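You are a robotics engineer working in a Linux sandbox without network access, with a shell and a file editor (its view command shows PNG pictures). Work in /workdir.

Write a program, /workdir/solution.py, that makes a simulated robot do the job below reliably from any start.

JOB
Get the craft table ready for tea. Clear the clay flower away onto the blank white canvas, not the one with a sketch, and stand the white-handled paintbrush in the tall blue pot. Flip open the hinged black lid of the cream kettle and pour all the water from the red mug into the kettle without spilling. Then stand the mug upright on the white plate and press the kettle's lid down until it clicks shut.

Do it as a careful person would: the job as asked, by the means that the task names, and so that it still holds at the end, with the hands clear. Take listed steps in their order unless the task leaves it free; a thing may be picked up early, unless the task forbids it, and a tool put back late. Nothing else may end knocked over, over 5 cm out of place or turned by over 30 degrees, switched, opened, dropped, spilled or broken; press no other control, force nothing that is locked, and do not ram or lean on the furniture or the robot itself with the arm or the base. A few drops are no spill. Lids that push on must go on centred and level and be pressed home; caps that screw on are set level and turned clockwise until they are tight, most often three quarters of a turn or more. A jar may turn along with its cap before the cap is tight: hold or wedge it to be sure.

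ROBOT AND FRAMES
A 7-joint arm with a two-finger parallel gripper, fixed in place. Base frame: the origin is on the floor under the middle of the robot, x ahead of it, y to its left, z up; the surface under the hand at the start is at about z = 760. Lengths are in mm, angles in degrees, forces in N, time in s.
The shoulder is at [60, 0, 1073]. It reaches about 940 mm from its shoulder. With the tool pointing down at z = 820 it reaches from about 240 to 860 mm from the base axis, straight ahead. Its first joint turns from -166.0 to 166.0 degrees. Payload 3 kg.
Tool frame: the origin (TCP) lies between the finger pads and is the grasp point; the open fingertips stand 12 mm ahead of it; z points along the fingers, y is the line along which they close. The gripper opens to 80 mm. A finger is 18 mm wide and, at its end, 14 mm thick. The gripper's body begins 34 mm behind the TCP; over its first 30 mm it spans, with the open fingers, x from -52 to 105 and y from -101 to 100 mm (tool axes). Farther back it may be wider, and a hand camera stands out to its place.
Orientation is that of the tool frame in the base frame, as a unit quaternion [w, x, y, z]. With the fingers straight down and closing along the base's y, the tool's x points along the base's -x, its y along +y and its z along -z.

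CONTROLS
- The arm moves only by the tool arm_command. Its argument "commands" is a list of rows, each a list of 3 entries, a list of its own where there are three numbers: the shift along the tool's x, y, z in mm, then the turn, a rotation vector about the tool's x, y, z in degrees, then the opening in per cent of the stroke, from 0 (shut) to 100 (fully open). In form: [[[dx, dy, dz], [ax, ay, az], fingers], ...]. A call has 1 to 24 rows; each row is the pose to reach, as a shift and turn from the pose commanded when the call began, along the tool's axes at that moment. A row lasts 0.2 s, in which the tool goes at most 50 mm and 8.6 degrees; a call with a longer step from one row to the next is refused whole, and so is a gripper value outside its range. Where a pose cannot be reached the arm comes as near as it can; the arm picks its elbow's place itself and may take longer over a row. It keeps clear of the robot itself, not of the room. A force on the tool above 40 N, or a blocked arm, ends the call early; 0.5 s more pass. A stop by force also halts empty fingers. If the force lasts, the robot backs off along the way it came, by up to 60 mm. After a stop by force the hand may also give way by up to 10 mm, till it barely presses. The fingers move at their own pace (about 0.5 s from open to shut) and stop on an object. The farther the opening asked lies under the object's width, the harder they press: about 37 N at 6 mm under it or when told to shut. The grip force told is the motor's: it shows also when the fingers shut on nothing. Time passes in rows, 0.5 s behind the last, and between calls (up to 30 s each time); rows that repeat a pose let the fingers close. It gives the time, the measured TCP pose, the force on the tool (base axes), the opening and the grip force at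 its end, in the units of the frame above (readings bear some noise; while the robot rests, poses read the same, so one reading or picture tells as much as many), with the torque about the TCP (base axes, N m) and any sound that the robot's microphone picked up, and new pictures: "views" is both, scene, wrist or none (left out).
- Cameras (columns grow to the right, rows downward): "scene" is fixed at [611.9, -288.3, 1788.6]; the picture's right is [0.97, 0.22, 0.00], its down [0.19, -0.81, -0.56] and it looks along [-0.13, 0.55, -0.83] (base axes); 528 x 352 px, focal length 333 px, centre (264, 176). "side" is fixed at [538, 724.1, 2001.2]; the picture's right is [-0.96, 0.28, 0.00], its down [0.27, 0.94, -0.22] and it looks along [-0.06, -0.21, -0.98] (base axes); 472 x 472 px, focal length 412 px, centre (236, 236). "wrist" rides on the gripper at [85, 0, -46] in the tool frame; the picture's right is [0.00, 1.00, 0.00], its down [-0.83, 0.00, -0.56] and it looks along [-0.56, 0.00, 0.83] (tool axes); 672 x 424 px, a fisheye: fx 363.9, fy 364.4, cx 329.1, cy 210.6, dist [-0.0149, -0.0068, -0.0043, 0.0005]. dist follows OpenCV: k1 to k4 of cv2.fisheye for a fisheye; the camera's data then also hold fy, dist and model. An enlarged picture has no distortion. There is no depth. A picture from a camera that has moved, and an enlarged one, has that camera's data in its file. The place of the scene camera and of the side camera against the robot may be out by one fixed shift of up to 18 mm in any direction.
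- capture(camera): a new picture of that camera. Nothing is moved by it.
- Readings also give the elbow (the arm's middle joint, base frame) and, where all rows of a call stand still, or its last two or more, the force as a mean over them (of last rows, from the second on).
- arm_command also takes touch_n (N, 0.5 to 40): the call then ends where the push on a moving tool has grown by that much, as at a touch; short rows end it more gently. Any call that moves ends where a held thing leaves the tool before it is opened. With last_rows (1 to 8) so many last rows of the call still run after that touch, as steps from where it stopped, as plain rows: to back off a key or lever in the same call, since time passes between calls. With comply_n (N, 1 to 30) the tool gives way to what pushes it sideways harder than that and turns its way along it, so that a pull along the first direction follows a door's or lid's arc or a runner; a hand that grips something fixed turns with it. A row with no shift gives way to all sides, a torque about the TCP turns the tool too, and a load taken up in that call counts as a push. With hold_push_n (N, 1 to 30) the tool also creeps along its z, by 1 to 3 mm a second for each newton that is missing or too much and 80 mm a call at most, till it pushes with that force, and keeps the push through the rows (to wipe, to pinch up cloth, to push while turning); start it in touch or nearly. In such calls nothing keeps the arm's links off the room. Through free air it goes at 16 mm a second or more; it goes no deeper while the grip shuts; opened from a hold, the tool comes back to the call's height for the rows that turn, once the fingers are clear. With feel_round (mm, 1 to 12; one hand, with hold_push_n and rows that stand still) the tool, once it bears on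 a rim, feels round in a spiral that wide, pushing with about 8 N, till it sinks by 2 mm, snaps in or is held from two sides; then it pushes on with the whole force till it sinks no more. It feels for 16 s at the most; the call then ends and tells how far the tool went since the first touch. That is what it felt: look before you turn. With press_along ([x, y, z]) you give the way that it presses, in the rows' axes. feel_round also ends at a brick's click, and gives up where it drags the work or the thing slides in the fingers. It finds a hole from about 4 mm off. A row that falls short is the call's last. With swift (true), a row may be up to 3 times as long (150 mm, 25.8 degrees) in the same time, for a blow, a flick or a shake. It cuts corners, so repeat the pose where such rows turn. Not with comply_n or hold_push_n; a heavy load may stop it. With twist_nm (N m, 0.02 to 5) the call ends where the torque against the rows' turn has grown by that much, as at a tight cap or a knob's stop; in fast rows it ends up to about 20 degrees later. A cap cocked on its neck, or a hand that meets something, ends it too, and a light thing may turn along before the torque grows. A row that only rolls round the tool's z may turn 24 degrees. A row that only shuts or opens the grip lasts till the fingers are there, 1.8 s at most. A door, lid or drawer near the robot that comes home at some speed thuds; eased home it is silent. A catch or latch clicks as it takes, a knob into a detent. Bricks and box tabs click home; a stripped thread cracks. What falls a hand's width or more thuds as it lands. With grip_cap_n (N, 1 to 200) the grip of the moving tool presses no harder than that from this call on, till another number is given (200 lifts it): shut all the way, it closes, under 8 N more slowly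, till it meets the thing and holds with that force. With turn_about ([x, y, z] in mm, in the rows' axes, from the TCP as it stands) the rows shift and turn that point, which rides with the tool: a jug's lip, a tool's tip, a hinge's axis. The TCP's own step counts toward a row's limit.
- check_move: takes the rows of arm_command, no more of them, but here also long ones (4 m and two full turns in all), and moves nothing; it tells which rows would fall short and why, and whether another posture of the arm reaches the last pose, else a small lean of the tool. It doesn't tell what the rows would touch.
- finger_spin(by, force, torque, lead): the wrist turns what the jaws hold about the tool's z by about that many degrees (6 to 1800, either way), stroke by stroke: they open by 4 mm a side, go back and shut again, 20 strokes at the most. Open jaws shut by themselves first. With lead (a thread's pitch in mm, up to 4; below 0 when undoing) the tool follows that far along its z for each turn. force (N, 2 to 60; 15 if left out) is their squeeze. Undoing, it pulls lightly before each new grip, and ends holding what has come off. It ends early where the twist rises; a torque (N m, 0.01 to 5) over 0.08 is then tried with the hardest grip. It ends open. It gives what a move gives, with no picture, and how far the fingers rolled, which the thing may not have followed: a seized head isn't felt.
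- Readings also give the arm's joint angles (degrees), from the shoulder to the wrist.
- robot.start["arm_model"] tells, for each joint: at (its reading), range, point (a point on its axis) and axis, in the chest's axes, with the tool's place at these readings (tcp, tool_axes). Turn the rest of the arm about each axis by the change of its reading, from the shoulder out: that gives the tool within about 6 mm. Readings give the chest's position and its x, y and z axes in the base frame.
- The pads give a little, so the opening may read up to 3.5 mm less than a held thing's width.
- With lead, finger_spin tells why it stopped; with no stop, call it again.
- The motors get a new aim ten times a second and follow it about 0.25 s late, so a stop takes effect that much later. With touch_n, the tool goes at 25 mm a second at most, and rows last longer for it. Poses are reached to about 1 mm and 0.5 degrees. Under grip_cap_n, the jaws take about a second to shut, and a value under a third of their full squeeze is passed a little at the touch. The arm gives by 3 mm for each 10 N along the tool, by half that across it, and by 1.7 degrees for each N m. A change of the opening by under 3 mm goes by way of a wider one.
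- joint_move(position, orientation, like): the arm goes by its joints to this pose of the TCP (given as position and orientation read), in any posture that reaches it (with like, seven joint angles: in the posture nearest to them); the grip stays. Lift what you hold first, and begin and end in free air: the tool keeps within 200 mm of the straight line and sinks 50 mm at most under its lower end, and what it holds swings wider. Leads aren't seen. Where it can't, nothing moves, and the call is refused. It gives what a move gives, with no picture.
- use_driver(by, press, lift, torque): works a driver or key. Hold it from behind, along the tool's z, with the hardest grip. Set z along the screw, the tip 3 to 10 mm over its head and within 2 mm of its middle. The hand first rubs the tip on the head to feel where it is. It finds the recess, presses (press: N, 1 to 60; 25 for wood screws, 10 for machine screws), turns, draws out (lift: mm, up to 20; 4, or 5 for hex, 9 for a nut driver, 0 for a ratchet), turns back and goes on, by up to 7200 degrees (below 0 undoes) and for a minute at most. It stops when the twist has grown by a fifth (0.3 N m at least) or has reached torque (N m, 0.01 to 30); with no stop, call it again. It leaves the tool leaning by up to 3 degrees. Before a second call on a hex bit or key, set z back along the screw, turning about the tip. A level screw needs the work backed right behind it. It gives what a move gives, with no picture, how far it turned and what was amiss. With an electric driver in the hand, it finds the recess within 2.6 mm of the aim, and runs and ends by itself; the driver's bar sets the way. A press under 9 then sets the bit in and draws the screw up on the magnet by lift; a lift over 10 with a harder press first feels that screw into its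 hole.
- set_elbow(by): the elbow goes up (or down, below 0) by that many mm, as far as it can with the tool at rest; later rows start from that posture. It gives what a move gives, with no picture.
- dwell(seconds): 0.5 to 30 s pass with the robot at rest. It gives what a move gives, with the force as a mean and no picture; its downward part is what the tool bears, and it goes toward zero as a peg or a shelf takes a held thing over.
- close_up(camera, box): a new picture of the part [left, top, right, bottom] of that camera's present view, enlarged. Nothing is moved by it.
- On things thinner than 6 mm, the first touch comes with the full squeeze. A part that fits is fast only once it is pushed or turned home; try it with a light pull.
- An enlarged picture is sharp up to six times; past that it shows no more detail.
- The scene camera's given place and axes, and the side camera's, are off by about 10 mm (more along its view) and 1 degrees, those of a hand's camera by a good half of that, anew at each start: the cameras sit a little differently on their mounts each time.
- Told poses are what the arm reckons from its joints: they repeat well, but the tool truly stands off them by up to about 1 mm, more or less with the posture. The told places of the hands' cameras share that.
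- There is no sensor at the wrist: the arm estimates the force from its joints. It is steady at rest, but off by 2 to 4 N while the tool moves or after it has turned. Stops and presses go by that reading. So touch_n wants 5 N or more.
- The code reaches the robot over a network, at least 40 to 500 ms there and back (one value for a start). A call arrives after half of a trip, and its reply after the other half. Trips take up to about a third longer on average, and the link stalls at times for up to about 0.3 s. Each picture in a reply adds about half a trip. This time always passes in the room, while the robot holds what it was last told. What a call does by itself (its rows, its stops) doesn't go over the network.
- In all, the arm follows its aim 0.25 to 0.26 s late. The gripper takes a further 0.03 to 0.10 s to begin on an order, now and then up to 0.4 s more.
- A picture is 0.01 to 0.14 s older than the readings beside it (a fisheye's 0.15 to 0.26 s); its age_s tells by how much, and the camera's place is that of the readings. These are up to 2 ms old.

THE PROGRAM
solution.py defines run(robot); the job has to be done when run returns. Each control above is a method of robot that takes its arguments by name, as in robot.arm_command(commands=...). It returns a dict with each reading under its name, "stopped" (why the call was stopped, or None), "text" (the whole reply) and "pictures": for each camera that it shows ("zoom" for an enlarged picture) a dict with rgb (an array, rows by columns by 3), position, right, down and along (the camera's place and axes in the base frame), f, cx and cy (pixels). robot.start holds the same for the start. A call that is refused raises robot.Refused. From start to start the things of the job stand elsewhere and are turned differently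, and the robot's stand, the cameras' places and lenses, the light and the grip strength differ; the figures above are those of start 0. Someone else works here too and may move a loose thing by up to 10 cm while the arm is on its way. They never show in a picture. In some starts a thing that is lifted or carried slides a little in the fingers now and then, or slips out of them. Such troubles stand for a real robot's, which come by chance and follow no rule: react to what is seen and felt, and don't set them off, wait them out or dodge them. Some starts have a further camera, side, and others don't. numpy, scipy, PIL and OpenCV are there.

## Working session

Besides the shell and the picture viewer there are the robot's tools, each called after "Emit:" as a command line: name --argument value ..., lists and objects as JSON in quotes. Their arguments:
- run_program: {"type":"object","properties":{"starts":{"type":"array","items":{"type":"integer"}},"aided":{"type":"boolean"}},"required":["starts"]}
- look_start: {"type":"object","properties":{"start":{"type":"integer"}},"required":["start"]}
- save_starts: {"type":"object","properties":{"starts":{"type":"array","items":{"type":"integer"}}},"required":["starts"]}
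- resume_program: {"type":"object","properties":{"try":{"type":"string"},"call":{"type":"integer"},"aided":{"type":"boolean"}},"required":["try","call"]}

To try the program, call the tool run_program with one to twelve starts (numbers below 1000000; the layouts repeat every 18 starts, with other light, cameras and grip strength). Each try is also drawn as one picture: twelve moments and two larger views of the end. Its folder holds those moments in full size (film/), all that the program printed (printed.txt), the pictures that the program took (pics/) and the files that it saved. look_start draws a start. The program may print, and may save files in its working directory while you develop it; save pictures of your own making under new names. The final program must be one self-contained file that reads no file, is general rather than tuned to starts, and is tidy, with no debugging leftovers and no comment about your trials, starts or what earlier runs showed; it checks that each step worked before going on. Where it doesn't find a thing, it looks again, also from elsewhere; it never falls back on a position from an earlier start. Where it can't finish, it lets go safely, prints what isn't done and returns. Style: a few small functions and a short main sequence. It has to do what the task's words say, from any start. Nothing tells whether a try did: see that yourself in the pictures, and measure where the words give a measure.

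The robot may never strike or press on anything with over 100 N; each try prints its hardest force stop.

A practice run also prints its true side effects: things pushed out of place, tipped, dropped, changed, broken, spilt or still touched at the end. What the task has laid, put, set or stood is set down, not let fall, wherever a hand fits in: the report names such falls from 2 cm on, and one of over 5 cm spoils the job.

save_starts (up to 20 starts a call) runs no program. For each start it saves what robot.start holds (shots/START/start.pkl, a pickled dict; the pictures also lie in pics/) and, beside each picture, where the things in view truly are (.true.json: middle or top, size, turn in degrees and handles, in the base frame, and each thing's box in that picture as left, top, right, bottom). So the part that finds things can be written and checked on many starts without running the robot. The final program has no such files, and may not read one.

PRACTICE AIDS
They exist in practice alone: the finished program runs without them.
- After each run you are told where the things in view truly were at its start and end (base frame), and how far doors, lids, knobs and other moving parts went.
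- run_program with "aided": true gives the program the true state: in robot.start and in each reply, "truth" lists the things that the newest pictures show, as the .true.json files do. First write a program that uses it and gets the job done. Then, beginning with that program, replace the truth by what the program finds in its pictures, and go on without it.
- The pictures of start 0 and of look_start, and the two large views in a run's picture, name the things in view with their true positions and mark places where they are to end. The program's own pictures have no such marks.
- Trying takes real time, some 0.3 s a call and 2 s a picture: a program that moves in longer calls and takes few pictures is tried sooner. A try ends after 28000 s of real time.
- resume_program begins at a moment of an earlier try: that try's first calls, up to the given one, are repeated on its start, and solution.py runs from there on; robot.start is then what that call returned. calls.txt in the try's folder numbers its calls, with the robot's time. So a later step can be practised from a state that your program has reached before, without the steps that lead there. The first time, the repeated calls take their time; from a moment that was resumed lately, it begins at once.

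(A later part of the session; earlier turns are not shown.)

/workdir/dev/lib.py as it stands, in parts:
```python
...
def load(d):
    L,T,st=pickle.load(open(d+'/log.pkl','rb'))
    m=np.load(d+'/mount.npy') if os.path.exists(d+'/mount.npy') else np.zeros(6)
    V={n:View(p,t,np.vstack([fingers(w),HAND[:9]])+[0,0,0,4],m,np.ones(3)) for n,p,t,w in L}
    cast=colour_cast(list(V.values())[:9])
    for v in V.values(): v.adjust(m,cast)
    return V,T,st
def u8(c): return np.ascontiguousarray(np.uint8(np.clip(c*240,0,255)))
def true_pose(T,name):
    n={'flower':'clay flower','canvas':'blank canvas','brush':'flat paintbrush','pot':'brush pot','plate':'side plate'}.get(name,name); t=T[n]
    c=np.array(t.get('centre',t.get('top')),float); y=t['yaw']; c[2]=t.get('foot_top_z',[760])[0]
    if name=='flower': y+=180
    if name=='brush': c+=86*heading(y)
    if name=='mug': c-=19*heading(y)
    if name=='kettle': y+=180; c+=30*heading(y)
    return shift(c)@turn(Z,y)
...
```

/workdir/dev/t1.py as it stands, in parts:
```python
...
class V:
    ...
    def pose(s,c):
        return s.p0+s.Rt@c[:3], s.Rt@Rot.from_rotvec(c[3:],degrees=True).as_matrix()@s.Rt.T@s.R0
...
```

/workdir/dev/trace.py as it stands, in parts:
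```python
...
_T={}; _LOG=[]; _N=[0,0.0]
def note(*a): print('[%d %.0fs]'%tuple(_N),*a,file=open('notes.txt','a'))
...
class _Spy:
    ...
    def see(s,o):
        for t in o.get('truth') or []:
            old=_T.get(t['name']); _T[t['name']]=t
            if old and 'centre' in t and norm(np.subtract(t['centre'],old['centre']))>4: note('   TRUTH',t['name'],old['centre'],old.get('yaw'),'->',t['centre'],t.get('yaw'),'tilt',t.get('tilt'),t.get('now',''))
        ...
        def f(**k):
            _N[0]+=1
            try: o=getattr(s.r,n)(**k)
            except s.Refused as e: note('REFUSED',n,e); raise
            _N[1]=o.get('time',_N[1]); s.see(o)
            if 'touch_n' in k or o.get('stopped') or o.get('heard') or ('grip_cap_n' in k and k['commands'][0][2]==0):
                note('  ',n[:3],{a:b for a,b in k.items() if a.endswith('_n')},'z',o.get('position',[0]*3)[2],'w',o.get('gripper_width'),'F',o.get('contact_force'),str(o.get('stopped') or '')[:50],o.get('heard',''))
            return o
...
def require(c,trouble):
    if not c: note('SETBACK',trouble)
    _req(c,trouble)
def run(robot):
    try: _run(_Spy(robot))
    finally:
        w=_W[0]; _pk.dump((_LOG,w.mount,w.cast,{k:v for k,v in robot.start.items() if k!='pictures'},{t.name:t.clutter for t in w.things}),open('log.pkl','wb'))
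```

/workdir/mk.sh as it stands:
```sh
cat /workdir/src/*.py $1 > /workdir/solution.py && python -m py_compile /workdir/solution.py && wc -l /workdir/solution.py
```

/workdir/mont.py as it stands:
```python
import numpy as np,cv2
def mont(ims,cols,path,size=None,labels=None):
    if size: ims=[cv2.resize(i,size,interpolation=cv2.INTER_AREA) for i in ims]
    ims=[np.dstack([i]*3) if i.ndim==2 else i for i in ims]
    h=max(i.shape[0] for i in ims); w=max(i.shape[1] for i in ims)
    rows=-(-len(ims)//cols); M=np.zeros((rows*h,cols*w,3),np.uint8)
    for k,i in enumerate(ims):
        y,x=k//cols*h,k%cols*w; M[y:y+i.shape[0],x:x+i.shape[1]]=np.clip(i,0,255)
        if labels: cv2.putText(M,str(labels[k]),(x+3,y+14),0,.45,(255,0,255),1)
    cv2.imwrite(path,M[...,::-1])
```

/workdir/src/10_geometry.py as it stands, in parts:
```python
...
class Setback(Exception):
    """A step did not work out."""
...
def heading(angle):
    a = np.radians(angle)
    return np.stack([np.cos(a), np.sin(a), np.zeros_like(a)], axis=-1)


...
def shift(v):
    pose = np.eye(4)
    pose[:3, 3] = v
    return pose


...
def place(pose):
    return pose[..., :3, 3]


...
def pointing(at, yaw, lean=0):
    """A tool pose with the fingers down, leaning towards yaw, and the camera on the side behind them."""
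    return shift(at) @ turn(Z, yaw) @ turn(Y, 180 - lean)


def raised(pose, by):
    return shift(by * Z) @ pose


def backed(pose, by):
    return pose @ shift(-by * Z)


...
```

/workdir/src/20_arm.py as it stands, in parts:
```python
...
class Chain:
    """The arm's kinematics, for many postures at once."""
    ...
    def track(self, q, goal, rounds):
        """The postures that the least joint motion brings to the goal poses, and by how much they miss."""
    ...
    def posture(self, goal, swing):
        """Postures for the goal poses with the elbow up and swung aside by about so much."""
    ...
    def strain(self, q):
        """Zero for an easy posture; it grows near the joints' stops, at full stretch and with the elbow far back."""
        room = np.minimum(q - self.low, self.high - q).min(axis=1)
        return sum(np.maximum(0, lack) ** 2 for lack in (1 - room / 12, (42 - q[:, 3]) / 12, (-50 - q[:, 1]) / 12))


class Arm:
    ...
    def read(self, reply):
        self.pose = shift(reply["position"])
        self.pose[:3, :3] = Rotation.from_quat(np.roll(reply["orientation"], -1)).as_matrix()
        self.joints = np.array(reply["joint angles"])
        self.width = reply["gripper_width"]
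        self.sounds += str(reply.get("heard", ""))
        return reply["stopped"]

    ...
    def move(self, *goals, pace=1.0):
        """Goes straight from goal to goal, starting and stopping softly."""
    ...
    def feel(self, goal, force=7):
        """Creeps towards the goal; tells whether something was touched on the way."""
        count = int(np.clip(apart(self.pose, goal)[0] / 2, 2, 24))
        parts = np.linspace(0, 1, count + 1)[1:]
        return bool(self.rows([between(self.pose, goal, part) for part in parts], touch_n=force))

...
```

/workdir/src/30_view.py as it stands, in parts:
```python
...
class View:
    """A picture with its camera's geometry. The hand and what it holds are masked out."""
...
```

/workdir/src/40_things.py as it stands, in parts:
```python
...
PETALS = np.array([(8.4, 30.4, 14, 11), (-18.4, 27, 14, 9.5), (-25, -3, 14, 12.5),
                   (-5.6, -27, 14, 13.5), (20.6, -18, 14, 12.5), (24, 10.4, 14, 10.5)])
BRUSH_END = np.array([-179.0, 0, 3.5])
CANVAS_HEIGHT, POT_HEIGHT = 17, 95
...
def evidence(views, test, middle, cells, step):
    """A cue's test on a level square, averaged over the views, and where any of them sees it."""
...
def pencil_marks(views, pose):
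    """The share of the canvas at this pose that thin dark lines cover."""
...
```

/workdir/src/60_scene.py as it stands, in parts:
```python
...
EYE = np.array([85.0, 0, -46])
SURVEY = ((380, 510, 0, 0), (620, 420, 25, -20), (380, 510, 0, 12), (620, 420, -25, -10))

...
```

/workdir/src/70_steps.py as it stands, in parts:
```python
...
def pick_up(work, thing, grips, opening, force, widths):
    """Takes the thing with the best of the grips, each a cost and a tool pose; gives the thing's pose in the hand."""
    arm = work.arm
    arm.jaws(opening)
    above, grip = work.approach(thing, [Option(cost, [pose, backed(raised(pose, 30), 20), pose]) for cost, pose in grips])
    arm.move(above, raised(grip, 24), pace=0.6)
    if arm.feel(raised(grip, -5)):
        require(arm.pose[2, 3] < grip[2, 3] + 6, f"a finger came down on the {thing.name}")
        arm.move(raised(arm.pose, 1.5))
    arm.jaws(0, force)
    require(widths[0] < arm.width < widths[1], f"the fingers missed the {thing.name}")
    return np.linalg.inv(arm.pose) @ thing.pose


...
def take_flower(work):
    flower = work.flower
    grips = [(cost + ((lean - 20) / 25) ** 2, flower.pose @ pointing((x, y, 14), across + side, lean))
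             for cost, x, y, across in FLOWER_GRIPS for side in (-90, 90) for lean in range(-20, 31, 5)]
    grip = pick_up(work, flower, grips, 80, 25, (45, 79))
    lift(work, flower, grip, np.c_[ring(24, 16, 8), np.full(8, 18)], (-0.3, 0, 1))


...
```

Emit:
run_program --starts '[0]' --aided true

```text
start 0: the program crashed; ended at 102 s after 76 calls; force stops 0; side effects: none; picture: runs/007_start0/film.png
truly, at the start (base frame, mm): clay flower middle [749.0, 281.0, 789.0], turned -180.0 degrees; blank canvas middle [694.0, -23.0, 768.0], turned 2.0 degrees; flat paintbrush middle [615.0, 217.0, 772.0], turned -45.0 degrees; brush pot top [941.0, 11.0, 764.0], turned 115.0 degrees; kettle lid middle [414.0, 349.0, 959.0], turned to -0.0 degrees (shut 0.0, open 82.0); mug middle [304.0, 114.0, 807.0], turned -143.0 degrees; kettle middle [386.0, 350.0, 858.0], turned -180.0 degrees; side plate middle [398.0, 770.0, 770.0], turned -22.0 degrees
truly, at the end (base frame, mm): clay flower middle [749.0, 281.0, 789.0], turned -180.0 degrees; blank canvas middle [694.0, -23.0, 768.0], turned 2.0 degrees; flat paintbrush middle [615.0, 217.0, 772.0], turned -45.0 degrees; kettle lid middle [414.0, 349.0, 959.0], turned to -0.0 degrees (shut 0.0, open 82.0); mug middle [304.0, 114.0, 807.0], turned -143.0 degrees; kettle middle [386.0, 350.0, 858.0], turned -180.0 degrees; side plate middle [398.0, 770.0, 770.0], turned -22.0 degrees; dryer switch middle [914.0, -159.0, 993.0], turned to -10.0 degrees (shut -10.0, open 10.0); brush pot middle [941.0, 11.0, 808.0], turned 115.0 degrees; silver bottle flip lid middle [821.0, 270.0, 872.0], turned to -0.0 degrees (shut 0.0, open 150.0); paint cap middle [821.0, 270.0, 861.0], turned 180.0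 degrees; red paint dish middle [500.0, -130.0, 773.0], turned 180.0 degrees; ivory bottle flip lid middle [897.0, 262.0, 872.0], turned to -0.0 degrees (shut 0.0, open 150.0); paint cap middle [898.0, 262.0, 861.0], turned 180.0 degrees; silver paint bottle middle [821.0, 270.0, 819.0], turned 180.0 degrees; sketched canvas middle [680.0, -300.0, 768.0], turned -87.0 degrees
truly, parts that move: kettle lid turns from 0 (shut) to 82 (open) degrees: -0 at the start, -0 to -0 on the way, -0 at the end; kettle switch turns from 0 (shut) to 14 (open) degrees: -0 at the start, -0 to -0 on the way, -0 at the end; silver bottle flip lid turns from 0 (shut) to 150 (open) degrees: -0 at the start, -0 to -0 on the way, -0 at the end; ivory bottle flip lid turns from 0 (shut) to 150 (open) degrees: -0 at the start, -0 to -0 on the way, -0 at the end; dryer switch turns from -10 (shut) to 10 (open) degrees: -10 at the start, -10 to -10 on the way, -10 at the end; dryer heat dial turns from -50 (shut) to 50 (open) degrees: -50 at the start, -50 to -50 on the way, -50 at the end
Traceback (most recent call last):
  File "solution.py", line 1154, in run
    try: _run(_Spy(robot))
         ~~~~^^^^^^^^^^^^^
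  File "solution.py", line 1090, in run
    if not attempt(step, work):
           ~~~~~~~^^^^^^^^^^^^
  File "solution.py", line 1134, in w
    t=_tm.process_time(); r=f(*a,**k); after(r,_tm.process_time()-t,*a,**k); return r
                            ~^^^^^^^^
  File "solution.py", line 1079, in attempt
    step(work)
    ~~~~^^^^^^
  File "solution.py", line 908, in clear_flower
    work.find(canvas)
    ~~~~~~~~~^^^^^^^^
  File "solution.py", line 834, in find
    if self.examine(thing):
       ~~~~~~~~~~~~^^^^^^^
  File "solution.py", line 808, in examine
    views, near = self.look_round(thing), np.r_[thing.top()[:2], TABLE + thing.feet[0]]
                  ~~~~~~~~~~~~~~~^^^^^^^
  File "solution.py", line 799, in look_round
    middle, = self.go(options, thing, touch=True, beam=balls(35, EYE + 120 * sight, EYE + 300 * sight, 6))
              ~~~~~~~^^^^^^^^^^^^^^^^^^^^^^^^^^^^^^^^^^^^^^^^^^^^^^^^^^^^^^^^^^^^^^^^^^^^^^^^^^^^^^^^^^^^^
  File "solution.py", line 731, in go
    arm.move(self.way[0], pace=0.6 if steady else 1)
    ~~~~~~~~^^^^^^^^^^^^^^^^^^^^^^^^^^^^^^^^^^^^^^^^
  File "solution.py", line 243, in move
    stopped = self.rows(poses)
  File "solution.py", line 231, in rows
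    return self.call(self.robot.arm_command, commands=rows, **options)
           ~~~~~~~~~^^^^^^^^^^^^^^^^^^^^^^^^^^^^^^^^^^^^^^^^^^^^^^^^^^
  File "solution.py", line 223, in call
    return self.read(control(**arguments))
                     ~~~~~~~^^^^^^^^^^^^^
  File "solution.py", line 1126, in f
    _N[1]=o.get('time',_N[1]); s.see(o)
                               ~~~~~^^^
  File "solution.py", line 1120, in see
    if old and 'centre' in t and norm(np.subtract(t['centre'],old['centre']))>4: note('   TRUTH',t['name'],old['centre'],old.get('yaw'),'->',t['centre'],t.get('yaw'),'tilt',t.get('tilt'),t.get('now',''))
                                                              ~~~^^^^^^^^^^
KeyError: 'centre'
```

```bash
cd /workdir && python - <<'E'
p='dev/trace.py'; s=open(p).read()
s=s.replace("            old=_T.get(t['name']);","            if 'centre' not in t or t['name'] in('paint cap','tea biscuit'): continue\n            old=_T.get(t['name']);")
s=s.replace("    finally:\n","    except Exception:\n        import traceback; note('CRASH',traceback.format_exc()[-900:]); print('CRASH')\n    finally:\n")
open(p,'w').write(s)
E
sh mk.sh dev/trace.py; cat runs/007_start0/notes.txt
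```

```text
1159 /workdir/solution.py
[22 25s]    TRUTH paint cap [821.0, 270.0, 861.0] 180.0 -> [898.0, 262.0, 861.0] 180.0 tilt 0 
[23 26s]    TRUTH paint cap [898.0, 262.0, 861.0] 180.0 -> [821.0, 270.0, 861.0] 180.0 tilt 0 
[44 48s] mount [9.16, 2.02, -11.84, -0.22, -0.44, -0.69]
[44 48s] stock 18s flower err(0.0,-2.0,0|0.0) canvas err(-17.0,-277.0,0|-88.3) brush err(1.2,-0.2,0|0.4) pot err(0.0,-2.0,0|0.0) kettle err(0.0,-2.0,0|0.0) mug err(-5.2,-5.4,0|65.0) plate err(0.0,-2.0,0|0.0)
[45 65s] plan canvas look_round n 273 0.2s pref 0.2 effort 0.0 miss 0.0 gap 99 twist 0 lean -10 [ 646. -286. 1085.]
[59 80s] match canvas 4 0.865 err(-15.8,-277.8,0|-89.1)
[59 80s] pencil 0.0792
[59 80s] match canvas 4 0.273 err(-19.0,-214.2,0|-88.8)
[59 80s] match canvas 4 0.307 err(-12.2,-339.0,0|-88.6)
[59 80s] plan canvas look_round n 273 0.2s pref 0.2 effort 0.0 miss 0.0 gap 99 twist 0 lean -10 [ 646. -286. 1085.]
[73 95s] match canvas 4 0.872 err(-15.8,-277.8,0|-89.3)
[73 95s] pencil 0.0749
[73 95s] match canvas 4 0.268 err(-19.0,-215.0,0|-88.3)
[73 95s] match canvas 4 0.308 err(-12.2,-342.2,0|-88.6)
[73 95s] plan canvas look_round n 273 0.2s pref 0.1 effort 0.0 miss 0.0 gap 99 twist 0 lean -20 [ 714.  -25. 1073.]
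```

Emit:
run_program --starts '[0]' --aided true

```text
start 0: the program ran to its end; ended at 129 s after 101 calls; force stops 0; side effects: none; picture: runs/008_start0/film.png
truly, at the start (base frame, mm): clay flower middle [749.0, 281.0, 789.0], turned -180.0 degrees; blank canvas middle [694.0, -23.0, 768.0], turned 2.0 degrees; flat paintbrush middle [615.0, 217.0, 772.0], turned -45.0 degrees; brush pot top [941.0, 11.0, 764.0], turned 115.0 degrees; kettle lid middle [414.0, 349.0, 959.0], turned to -0.0 degrees (shut 0.0, open 82.0); mug middle [304.0, 114.0, 807.0], turned -143.0 degrees; kettle middle [386.0, 350.0, 858.0], turned -180.0 degrees; side plate middle [398.0, 770.0, 770.0], turned -22.0 degrees
truly, at the end (base frame, mm): clay flower middle [749.0, 281.0, 789.0], turned -180.0 degrees; blank canvas middle [694.0, -23.0, 768.0], turned 2.0 degrees; flat paintbrush middle [615.0, 217.0, 772.0], turned -45.0 degrees; brush pot top [941.0, 11.0, 764.0], turned 115.0 degrees; kettle lid middle [414.0, 349.0, 959.0], turned to -0.0 degrees (shut 0.0, open 82.0); mug middle [304.0, 114.0, 807.0], turned -143.0 degrees; kettle middle [386.0, 350.0, 858.0], turned -180.0 degrees; side plate middle [398.0, 770.0, 770.0], turned -22.0 degrees; silver bottle flip lid middle [821.0, 270.0, 872.0], turned to -0.0 degrees (shut 0.0, open 150.0); paint cap middle [821.0, 270.0, 861.0], turned 180.0 degrees; ivory bottle flip lid middle [897.0, 262.0, 872.0], turned to -0.0 degrees (shut 0.0, open 150.0); paint cap middle [898.0, 262.0, 861.0], turned 180.0 degrees; silver paint bottle middle [821.0, 270.0, 819.0], turned 180.0 degrees; stone taupe bottle flip lid middle [888.0, 348.0, 872.0], turned to -0.0 degrees (shut 0.0, open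 150.0); paint cap middle [888.0, 348.0, 861.0], turned 180.0 degrees; ivory paint bottle middle [898.0, 262.0, 819.0], turned 180.0 degrees
truly, parts that move: kettle lid turns from 0 (shut) to 82 (open) degrees: -0 at the start, -0 to -0 on the way, -0 at the end; kettle switch turns from 0 (shut) to 14 (open) degrees: -0 at the start, -0 to -0 on the way, -0 at the end; silver bottle flip lid turns from 0 (shut) to 150 (open) degrees: -0 at the start, -0 to -0 on the way, -0 at the end; ivory bottle flip lid turns from 0 (shut) to 150 (open) degrees: -0 at the start, -0 to -0 on the way, -0 at the end; dryer switch turns from -10 (shut) to 10 (open) degrees: -10 at the start, -10 to -10 on the way, -10 at the end; dryer heat dial turns from -50 (shut) to 50 (open) degrees: -50 at the start, -50 to -50 on the way, -50 at the end; stone taupe bottle flip lid turns from 0 (shut) to 150 (open) degrees: -0 at the start, -0 to -0 on the way, -0 at the end
CRASH
```

```bash
cd /workdir; cat runs/008_start0/notes.txt | head -150
```

```text
[44 49s] mount [9.03, 1.71, -12.02, -0.23, -0.43, -0.69]
[44 49s] stock 18s flower err(0.0,-2.0,0|0.0) canvas err(-17.0,-277.0,0|-88.3) brush err(1.2,-0.2,0|0.4) pot at(941,9,760|0) kettle err(0.0,-2.0,0|0.0) mug err(-5.2,-5.4,0|65.0) plate err(0.0,-2.0,0|0.0)
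[45 66s] plan canvas look_round n 273 0.2s pref 0.2 effort 0.0 miss 0.0 gap 99 twist 0 lean -10 [ 646. -286. 1085.]
[59 80s] match canvas 4 0.887 err(-15.8,-277.8,0|-89.1)
[59 80s] pencil 0.0758
[59 80s] match canvas 4 0.299 err(-12.2,-339.8,0|-88.6)
[59 80s] match canvas 4 0.262 err(-19.0,-214.2,0|-88.8)
[59 80s] plan canvas look_round n 273 0.2s pref 0.2 effort 0.0 miss 0.0 gap 99 twist 0 lean -10 [ 646. -286. 1085.]
[73 95s] match canvas 4 0.877 err(-15.8,-277.8,0|-88.8)
[73 95s] pencil 0.0795
[73 95s] match canvas 4 0.263 err(-19.0,-215.0,0|-88.3)
[73 95s] match canvas 4 0.298 err(-13.0,-333.4,0|-89.1)
[73 95s] plan canvas look_round n 273 0.2s pref 0.1 effort 0.0 miss 0.0 gap 99 twist 0 lean -20 [ 714.  -25. 1073.]
[87 111s] match canvas 4 0.862 err(-1.2,-1.0,0|-0.3)
[87 111s] pencil 0.0000
[87 111s] plan flower look_round n 273 0.2s pref 0.2 effort 0.0 miss 0.0 gap 99 twist 0 lean -10 [ 721.  271. 1085.]
[101 129s] match flower 4 0.465 err(1.6,-1.5,0|0.0)
[101 129s] CRASH Traceback (most recent call last):
  File "solution.py", line 1155, in run
    try: _run(_Spy(robot))
         ~~~~^^^^^^^^^^^^^
  File "solution.py", line 1090, in run
    if not attempt(step, work):
           ~~~~~~~^^^^^^^^^^^^
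  File "solution.py", line 1135, in w
    t=_tm.process_time(); r=f(*a,**k); after(r,_tm.process_time()-t,*a,**k); return r
                            ~^^^^^^^^
  File "solution.py", line 1079, in attempt
    step(work)
    ~~~~^^^^^^
  File "solution.py", line 911, in clear_flower
    take_flower(work)
    ~~~~~~~~~~~^^^^^^
  File "solution.py", line 900, in take_flower
    for cost, x, y, across in FLOWER_GRIPS for side in (-90, 90) for lean in range(-20, 31, 5)]
                              ^^^^^^^^^^^^
NameError: name 'FLOWER_GRIPS' is not defined
```

```bash
cd /workdir && export OMP_NUM_THREADS=1 OPENBLAS_NUM_THREADS=1 && cat > dev/t11.py <<'E'
exec(open('dev/lib.py').read())
for th in range(0,180,6):
    y=heading(th); x=heading(th-90); out=[]
    for u in (-6,-3,0,3,6):
        dx=np.maximum(0,abs(PETALS[:,:3]@x-u)-9); ok=dx<PETALS[:,3]
        h=np.sqrt(np.maximum(0,PETALS[:,3]**2-dx**2)); cy=PETALS[:,:3]@y
        hi=(cy+h)[ok].max(); lo=(cy-h)[ok].min(); out.append('%.0f(%+.1f)'%(hi-lo,(hi+lo)/2))
    print(th,*out)
st=pickle.load(open('shots/0/start.pkl','rb')); c=Chain(st); print(c.low,c.high)
for r,h,t,l in [(380,510,0,0),(380,510,0,-10),(380,510,0,-20),(340,510,0,-10),(620,420,25,-20)]:
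    g=pointing(r*X+(760+h)*Z,t,l)[None]; q=c.posture(g,0); print(r,h,t,l,q,c.strain(q),c.track(q,g,1)[1])
E
python dev/t11.py
```

```text
0 72(-1.5) 72(-1.5) 72(-1.5) 71(-2.0) 70(-2.4)
6 73(-1.1) 73(-1.1) 73(-1.1) 73(-1.2) 72(-1.7)
12 74(-0.7) 74(-0.7) 74(-0.7) 74(-0.7) 73(-0.8)
18 74(-0.3) 74(-0.3) 74(-0.3) 74(-0.3) 74(-0.3)
24 73(+0.0) 73(+0.0) 73(+0.0) 73(+0.1) 72(+0.5)
30 72(+0.4) 72(+0.4) 72(+0.4) 72(+0.7) 70(+1.5)
36 70(+0.6) 71(+0.8) 70(+1.0) 69(+1.6) 69(+1.3)
42 70(+2.2) 69(+1.8) 69(+0.9) 70(+0.1) 71(-0.2)
48 71(+3.7) 74(+2.1) 74(+0.8) 73(-0.8) 72(-1.5)
54 76(+2.4) 78(+1.5) 79(+1.0) 78(+0.3) 76(-0.8)
60 80(+1.5) 81(+1.1) 81(+0.9) 81(+0.8) 80(+0.3)
66 82(+1.0) 83(+0.9) 83(+0.9) 83(+0.9) 83(+0.8)
72 83(+0.8) 83(+0.8) 83(+0.8) 83(+0.8) 83(+0.8)
78 84(+0.7) 84(+0.7) 84(+0.7) 84(+0.7) 84(+0.7)
84 83(+0.5) 83(+0.6) 83(+0.6) 83(+0.6) 83(+0.6)
90 80(-0.3) 82(+0.3) 82(+0.4) 82(+0.4) 82(+0.6)
96 78(-0.8) 79(-0.5) 80(+0.1) 80(+0.4) 79(+0.9)
102 78(+0.5) 78(+0.5) 78(+0.3) 76(+0.5) 75(+1.5)
108 78(+1.7) 78(+1.8) 77(+2.1) 76(+2.3) 75(+1.3)
114 77(+2.9) 78(+2.8) 79(+2.3) 79(+2.2) 79(+1.9)
120 79(+2.6) 80(+2.0) 80(+1.8) 80(+1.8) 80(+1.8)
126 81(+1.7) 81(+1.5) 81(+1.5) 81(+1.5) 81(+1.5)
132 81(+1.1) 82(+1.1) 82(+1.1) 82(+1.1) 82(+1.1)
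138 80(+0.1) 81(+0.6) 81(+0.7) 81(+0.7) 81(+0.7)
144 76(-2.0) 79(-0.5) 80(+0.1) 80(+0.3) 80(+0.3)
150 72(-3.3) 74(-2.5) 77(-1.0) 78(-0.3) 78(-0.1)
156 73(-2.3) 73(-2.3) 72(-2.6) 74(-1.4) 75(-0.3)
162 73(-1.2) 73(-1.2) 73(-1.1) 71(-1.1) 69(-0.5)
168 73(-0.0) 73(+0.0) 72(+0.4) 70(+1.1) 67(+1.7)
174 72(+1.1) 71(+1.4) 70(+2.1) 70(+1.9) 70(+1.7)
[-164.  -99. -164.    6. -164.  -33. -209.] [164.  99. 164. 174. 164. 179. 119.]
380 510 0 0 [[  0.04 -40.93  -0.   126.62  -0.    94.31   0.04]] [0.] [0.]
380 510 0 -10 [[  0.04 -34.    -0.   120.18   0.   103.82   0.04]] [0.] [0.]
380 510 0 -20 [[  0.03 -27.18  -0.   114.14   0.01 113.03   0.03]] [0.] [0.]
340 510 0 -10 [[  0.04 -40.75  -0.   124.65   0.   106.09   0.04]] [0.] [0.]
620 420 25 -20 [[  2.65  12.85   0.39  83.51  -7.61 102.19 -22.35]] [0.] [0.]
```

```bash
cd /workdir && sed -n 1,40p runs/005_start0/notes.txt | cut -c1-220 | sed -n 9,32p; grep -i -E "flower|f0|f1|f2" runs/00[34]_start0/notes.txt | cut -c1-200 | head -20; cat > dev/lib2.py <<'E'
exec(open('/workdir/dev/lib.py').read())
def load2(d):
    L,m,c,st,cl=pickle.load(open(d+'/log.pkl','rb'))
    return [(n,f,name,View(p,t,r,m,c),T) for n,f,name,p,t,r,T in L],st,cl
E
cat > dev/t12.py <<'E'
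exec(open('dev/lib2.py').read())
L,st,cl=load2('runs/008_start0'); vs=[l[3] for l in L if l[2]=='flower']; p=true_pose(L[-1][4],'flower'); ims=[]
for z in (14,):
    im=u8(np.dstack([evidence(vs,lambda *c:c[k],place(p)+[1.6,-1.5,z],300,.33)[0].reshape(601,601) for k in range(3)]))
    for x,y,_,r in PETALS: cv2.circle(im,(int(300+x*3),int(300+y*3)),int(r*3),(255,0,0),1)
    ims.append(im[::-1])
ims.append(cv2.resize(cv2.imread('runs/005_start0/pics/018_wrist.png')[124:424,150:520,::-1],None,fx=2,fy=2))
mont(ims,2,'v/a.png')
E
OMP_NUM_THREADS=1 python dev/t12.py
```

```text
go [748.2 285.2 797.5] -> [748.6 285.6 798.9] q [22. 52.  1. 82. -7. 39. 28.] F [-1.2, 2.0, 4.1] M [-0.34, 0.11, -0.06] w 54.6 16.7 None {}
go [729.9 285.  924.7] -> [730.1 283.5 922. ] q [22. 37.  2. 89. -6. 47. 28.] F [-0.8, 0.5, -1.9] M [-0.22, -0.04, 0.09] w 54.3 18.2 None {}
    {'name': 'clay flower', 'centre': [729.0, 272.0, 913.0], 'yaw': 176.0, 'tilt': 8, 'foot_top_z': [888.0, 938.0]}
go [694. -23. 920.] -> [713.2 120.6 923.2] q [ 10.  26.   1. 108.  -4.  38.  14.] F [1.8, -5.2, 2.1] M [0.41, 0.27, 0.14] w 35.1 0.1 stopped in row 5: the held thing left the tool; the commanded pose is now the measured 
go [694. -23. 815.] -> [693.7 -17.  813.5] q [ -3.  34.   1. 114.  -0.  24.  -1.] F [-0.6, -0.8, 1.1] M [-0.01, -0.14, 0.0] w 0.0 28.4 None {}
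go [694. -23. 790.] -> [694.6 -22.1 789.9] q [ -3.  37.   1. 113.  -1.  22.  -2.] F [0.7, 1.7, 2.9] M [-0.2, 0.12, 0.05] w 0.0 28.3 None {}
    {'name': 'clay flower', 'centre': [710.0, 93.0, 785.0], 'yaw': 168.0, 'tilt': 0, 'foot_top_z': [768.0, 803.0]}
go [694.6 -22.1 789.9] -> [693.7 -22.3 790. ] q [ -3.  37.   1. 113.  -1.  22.  -2.] F [-0.9, 1.5, 5.2] M [-0.09, 0.17, 0.05] w 71.8 0.0 None {}
go [693.7 -22.3 940. ] -> [692.9 -22.6 939.1] q [ -3.  20.   1. 115.  -0.  37.  -2.] F [0.4, 2.0, -1.5] M [-0.11, 0.11, -0.14] w 71.8 0.0 None {}
    {'name': 'clay flower', 'centre': [710.0, 93.0, 785.0], 'yaw': 168.0, 'tilt': 0, 'foot_top_z': [768.0, 803.0]}
go [634.1 197.9 884. ] -> [634.9 198.6 884. ] q [  6.  33.   7. 100.  23.  66.  45.] F [-0.7, 1.6, 0.8] M [-0.12, -0.22, -0.07] w 27.8 0.0 None {}
go [634.1 197.9 794. ] -> [633.9 197.7 794. ] q [ 6. 42.  7. 99. 24. 58. 42.] F [0.0, 1.8, 0.3] M [-0.17, -0.02, 0.03] w 27.8 0.0 None {}
go [634.1 197.9 776. ] -> [634.9 198.  782.9] q [ 7. 44.  7. 98. 24. 58. 41.] F [-0.8, -2.0, -0.9] M [0.2, -0.07, -0.01] w 27.8 0.0 stopped in row 9: the force on the tool changed by as much as was asked; the commanded p
go [634.9 198.  783.9] -> [634.9 197.8 783.8] q [ 7. 44.  7. 98. 24. 58. 41.] F [-0.5, -1.7, 0.2] M [0.14, -0.15, -0.02] w 27.8 0.1 None {}
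go [634.9 197.8 783.8] -> [634.8 197.8 783.8] q [ 7. 44.  7. 98. 24. 58. 41.] F [-0.7, -2.0, 0.2] M [0.15, -0.16, -0.05] w 6.0 37.0 None {}
go [634.8 197.8 883.8] -> [633.6 197.2 883.8] q [  6.  33.   7. 100.  23.  66.  45.] F [-0.7, -0.5, 0.4] M [0.08, -0.13, -0.02] w 6.0 36.9 None {}
    {'name': 'flat paintbrush', 'centre': [615.0, 217.0, 872.0], 'yaw': -45.0, 'tilt': 1, 'foot_top_z': [868.0, 876.0]}
go [ 620.  100. 1100.] -> [ 619.4   99.8 1100.1] q [-1. 15.  4. 94. 21. 92. 45.] F [-1.5, -0.9, 0.8] M [0.15, -0.17, -0.1] w 6.0 36.8 None {}
go [ 750.   30. 1100.] -> [ 749.7   30.5 1099.9] q [ 50.  25. -63. 118. -54. -24.  66.] F [0.4, -1.3, -2.3] M [-0.01, -0.15, 0.19] w 6.0 36.6 None {}
go [ 929.2   11.4 1004.6] -> [ 929.6   11.  1004.6] q [ -9.  53.   5.  69. -66.  -3.  60.] F [1.7, 0.8, -1.9] M [0.03, 0.16, 0.09] w 6.0 37.6 None {}
    {'name': 'flat paintbrush', 'centre': [942.0, 12.0, 978.0], 'yaw': 167.0, 'tilt': 90, 'foot_top_z': [885.0, 1071.0]}
go [929.2  11.4 896.6] -> [929.8  11.6 896.7] q [  6.  68. -24.  58. -64. -15.  80.] F [0.9, -0.8, -1.1] M [0.0, 0.18, 0.32] w 6.0 36.8 None {}
go [929.2  11.4 879.6] -> [929.1  11.5 883.5] q [  8.  70. -28.  57. -61. -17.  81.] F [0.0, -3.0, 0.3] M [0.24, -0.14, 0.14] w 6.0 36.7 stopped in row 6: the force on the tool changed by as much as was asked; the comman
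    {'name': 'flat paintbrush', 'centre': [941.0, 13.0, 857.0], 'yaw': 152.0, 'tilt': 90, 'foot_top_z': [764.0, 950.0]}
```

View /workdir/v/a.png

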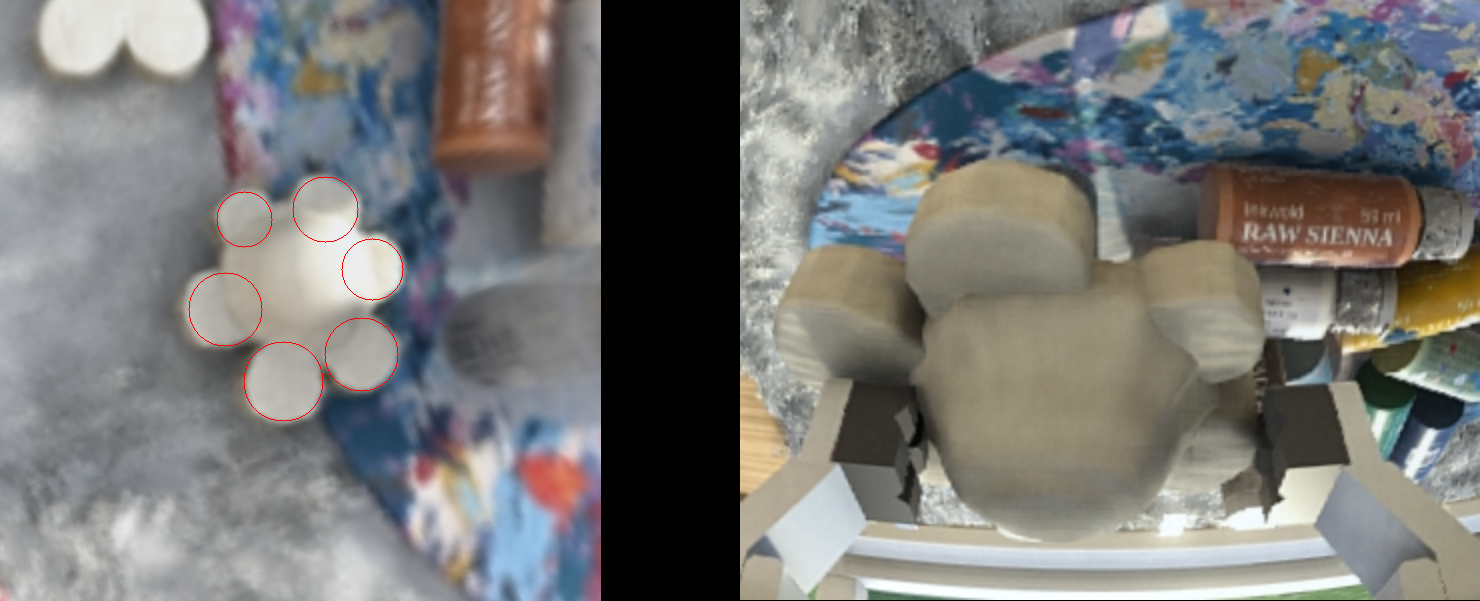

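```bash
cd /workdir && python - <<'E'
p='src/70_steps.py'; s=open(p).read()
s=s.replace('''    grips = [(cost + ((lean - 20) / 25) ** 2, flower.pose @ pointing((x, y, 14), across + side, lean))
             for cost, x, y, across in FLOWER_GRIPS for side in (-90, 90) for lean in range(-20, 31, 5)]''','''    grips = [((width - 68) / 2 + abs(lean - 10) / 20, backed(flower.pose @ pointing((x, y, 7), across + side, lean), 7))
             for x, y, across, width in NOTCHES for side in (-90, 90) for lean in range(-20, 31, 5)]''')
s=s.replace('''    arm.move(above, raised(grip, 24), pace=0.6)
    if arm.feel(raised(grip, -5)):
        require(arm.pose[2, 3] < grip[2, 3] + 6, f"a finger came down on the {thing.name}")
        arm.move(raised(arm.pose, 1.5))
''','''    arm.move(above, pace=0.6)
    for aside in (0, 2.5, -2.5):
        arm.move(raised(grip @ shift(aside * Y), 24), pace=0.3)
        if not arm.feel(raised(grip @ shift(aside * Y), -4), 6):
            break
        arm.move(raised(arm.pose, 1.5))
        if arm.pose[2, 3] < grip[2, 3] + 7:
            break
    else:
        raise Setback(f"a finger came down on the {thing.name}")
''')
open(p,'w').write(s)
p='src/40_things.py'; s=open(p).read()
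s=s.replace("BRUSH_END = ","NOTCHES = ((1.6, -0.7, 39, 69), (-0.6, 5.2, 170, 68), (4.5, 2.6, 105, 76))\nBRUSH_END = ")
open(p,'w').write(s)
p='src/60_scene.py'; s=open(p).read()
s=s.replace("((380, 510, 0, 0), (620, 420, 25, -20), (380, 510, 0, 12), (620, 420, -25, -10))","((380, 510, 0, -15), (620, 420, 25, -20), (380, 510, 0, 5), (620, 420, -25, -10))")
open(p,'w').write(s)
E
cat > dev/t12.py <<'E'
exec(open('dev/lib2.py').read())
for d in glob.glob('runs/006*'):
    V,T,st=load(d); vs=list(V.values())[:9]
    print([pencil_marks(vs,true_pose(T,n)).round(4) for n in('canvas','sketched canvas')],pencil_marks([V['blank canvas0']],true_pose(T,'canvas')))
E
OMP_NUM_THREADS=1 python dev/t12.py; sh mk.sh dev/trace.py
```

```text
[np.float64(0.0), np.float64(0.0006)] 0.0
[np.float64(0.0), np.float64(0.0)] 0.0
[np.float64(0.0), np.float64(0.0)] 0.0
[np.float64(0.0), np.float64(0.0)] 0.0
[np.float64(0.0), np.float64(0.0)] 0.0
[np.float64(0.0), np.float64(0.0)] 9.802960494069208e-05
1166 /workdir/solution.py
```

Emit:
run_program --starts '[0]' --aided true

```text
start 0: the program ran to its end; ended at 657 s after 462 calls; force stops 0; side effects: none; picture: runs/009_start0/film.png
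truly, at the start (base frame, mm): clay flower middle [749.0, 281.0, 789.0], turned -180.0 degrees; blank canvas middle [694.0, -23.0, 768.0], turned 2.0 degrees; flat paintbrush middle [615.0, 217.0, 772.0], turned -45.0 degrees; brush pot top [941.0, 11.0, 764.0], turned 115.0 degrees; kettle lid middle [414.0, 349.0, 959.0], turned to -0.0 degrees (shut 0.0, open 82.0); mug middle [304.0, 114.0, 807.0], turned -143.0 degrees; kettle middle [386.0, 350.0, 858.0], turned -180.0 degrees; side plate middle [398.0, 770.0, 770.0], turned -22.0 degrees
truly, at the end (base frame, mm): clay flower middle [676.0, -25.0, 794.0], turned -180.0 degrees; blank canvas middle [694.0, -23.0, 768.0], turned 2.0 degrees; flat paintbrush middle [958.0, 24.0, 844.0], turned 37.0 degrees; brush pot top [941.0, 11.0, 764.0], turned 116.0 degrees; kettle lid middle [415.0, 350.0, 959.0], turned to -0.0 degrees (shut 0.0, open 82.0); mug middle [387.0, 785.0, 814.0], turned 136.0 degrees; kettle middle [387.0, 350.0, 858.0], turned -180.0 degrees; side plate middle [398.0, 770.0, 770.0], turned -22.0 degrees; kettle switch middle [363.0, 447.0, 782.0], turned to 0.0 degrees (shut 0.0, open 14.0)
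truly, parts that move: kettle lid turns from 0 (shut) to 82 (open) degrees: -0 at the start, -0 to 82 on the way, -0 at the end; kettle switch turns from 0 (shut) to 14 (open) degrees: -0 at the start, -0 to -0 on the way, 0 at the end; silver bottle flip lid turns from 0 (shut) to 150 (open) degrees: -0 at the start, -0 to -0 on the way, -0 at the end; ivory bottle flip lid turns from 0 (shut) to 150 (open) degrees: -0 at the start, -0 to -0 on the way, -0 at the end; dryer switch turns from -10 (shut) to 10 (open) degrees: -10 at the start, -10 to -10 on the way, -10 at the end; dryer heat dial turns from -50 (shut) to 50 (open) degrees: -50 at the start, -50 to -50 on the way, -50 at the end; stone taupe bottle flip lid turns from 0 (shut) to 150 (open) degrees: -0 at the start, -0 to -0 on the way, -0 at the end; snow white bottle flip lid turns from 0 (shut) to 150 (open) degrees: -0 at the start, -0 to -0 on the way, -0 at the end
Setback while trying to pour the water from the red mug into the kettle: the lid is not open
```

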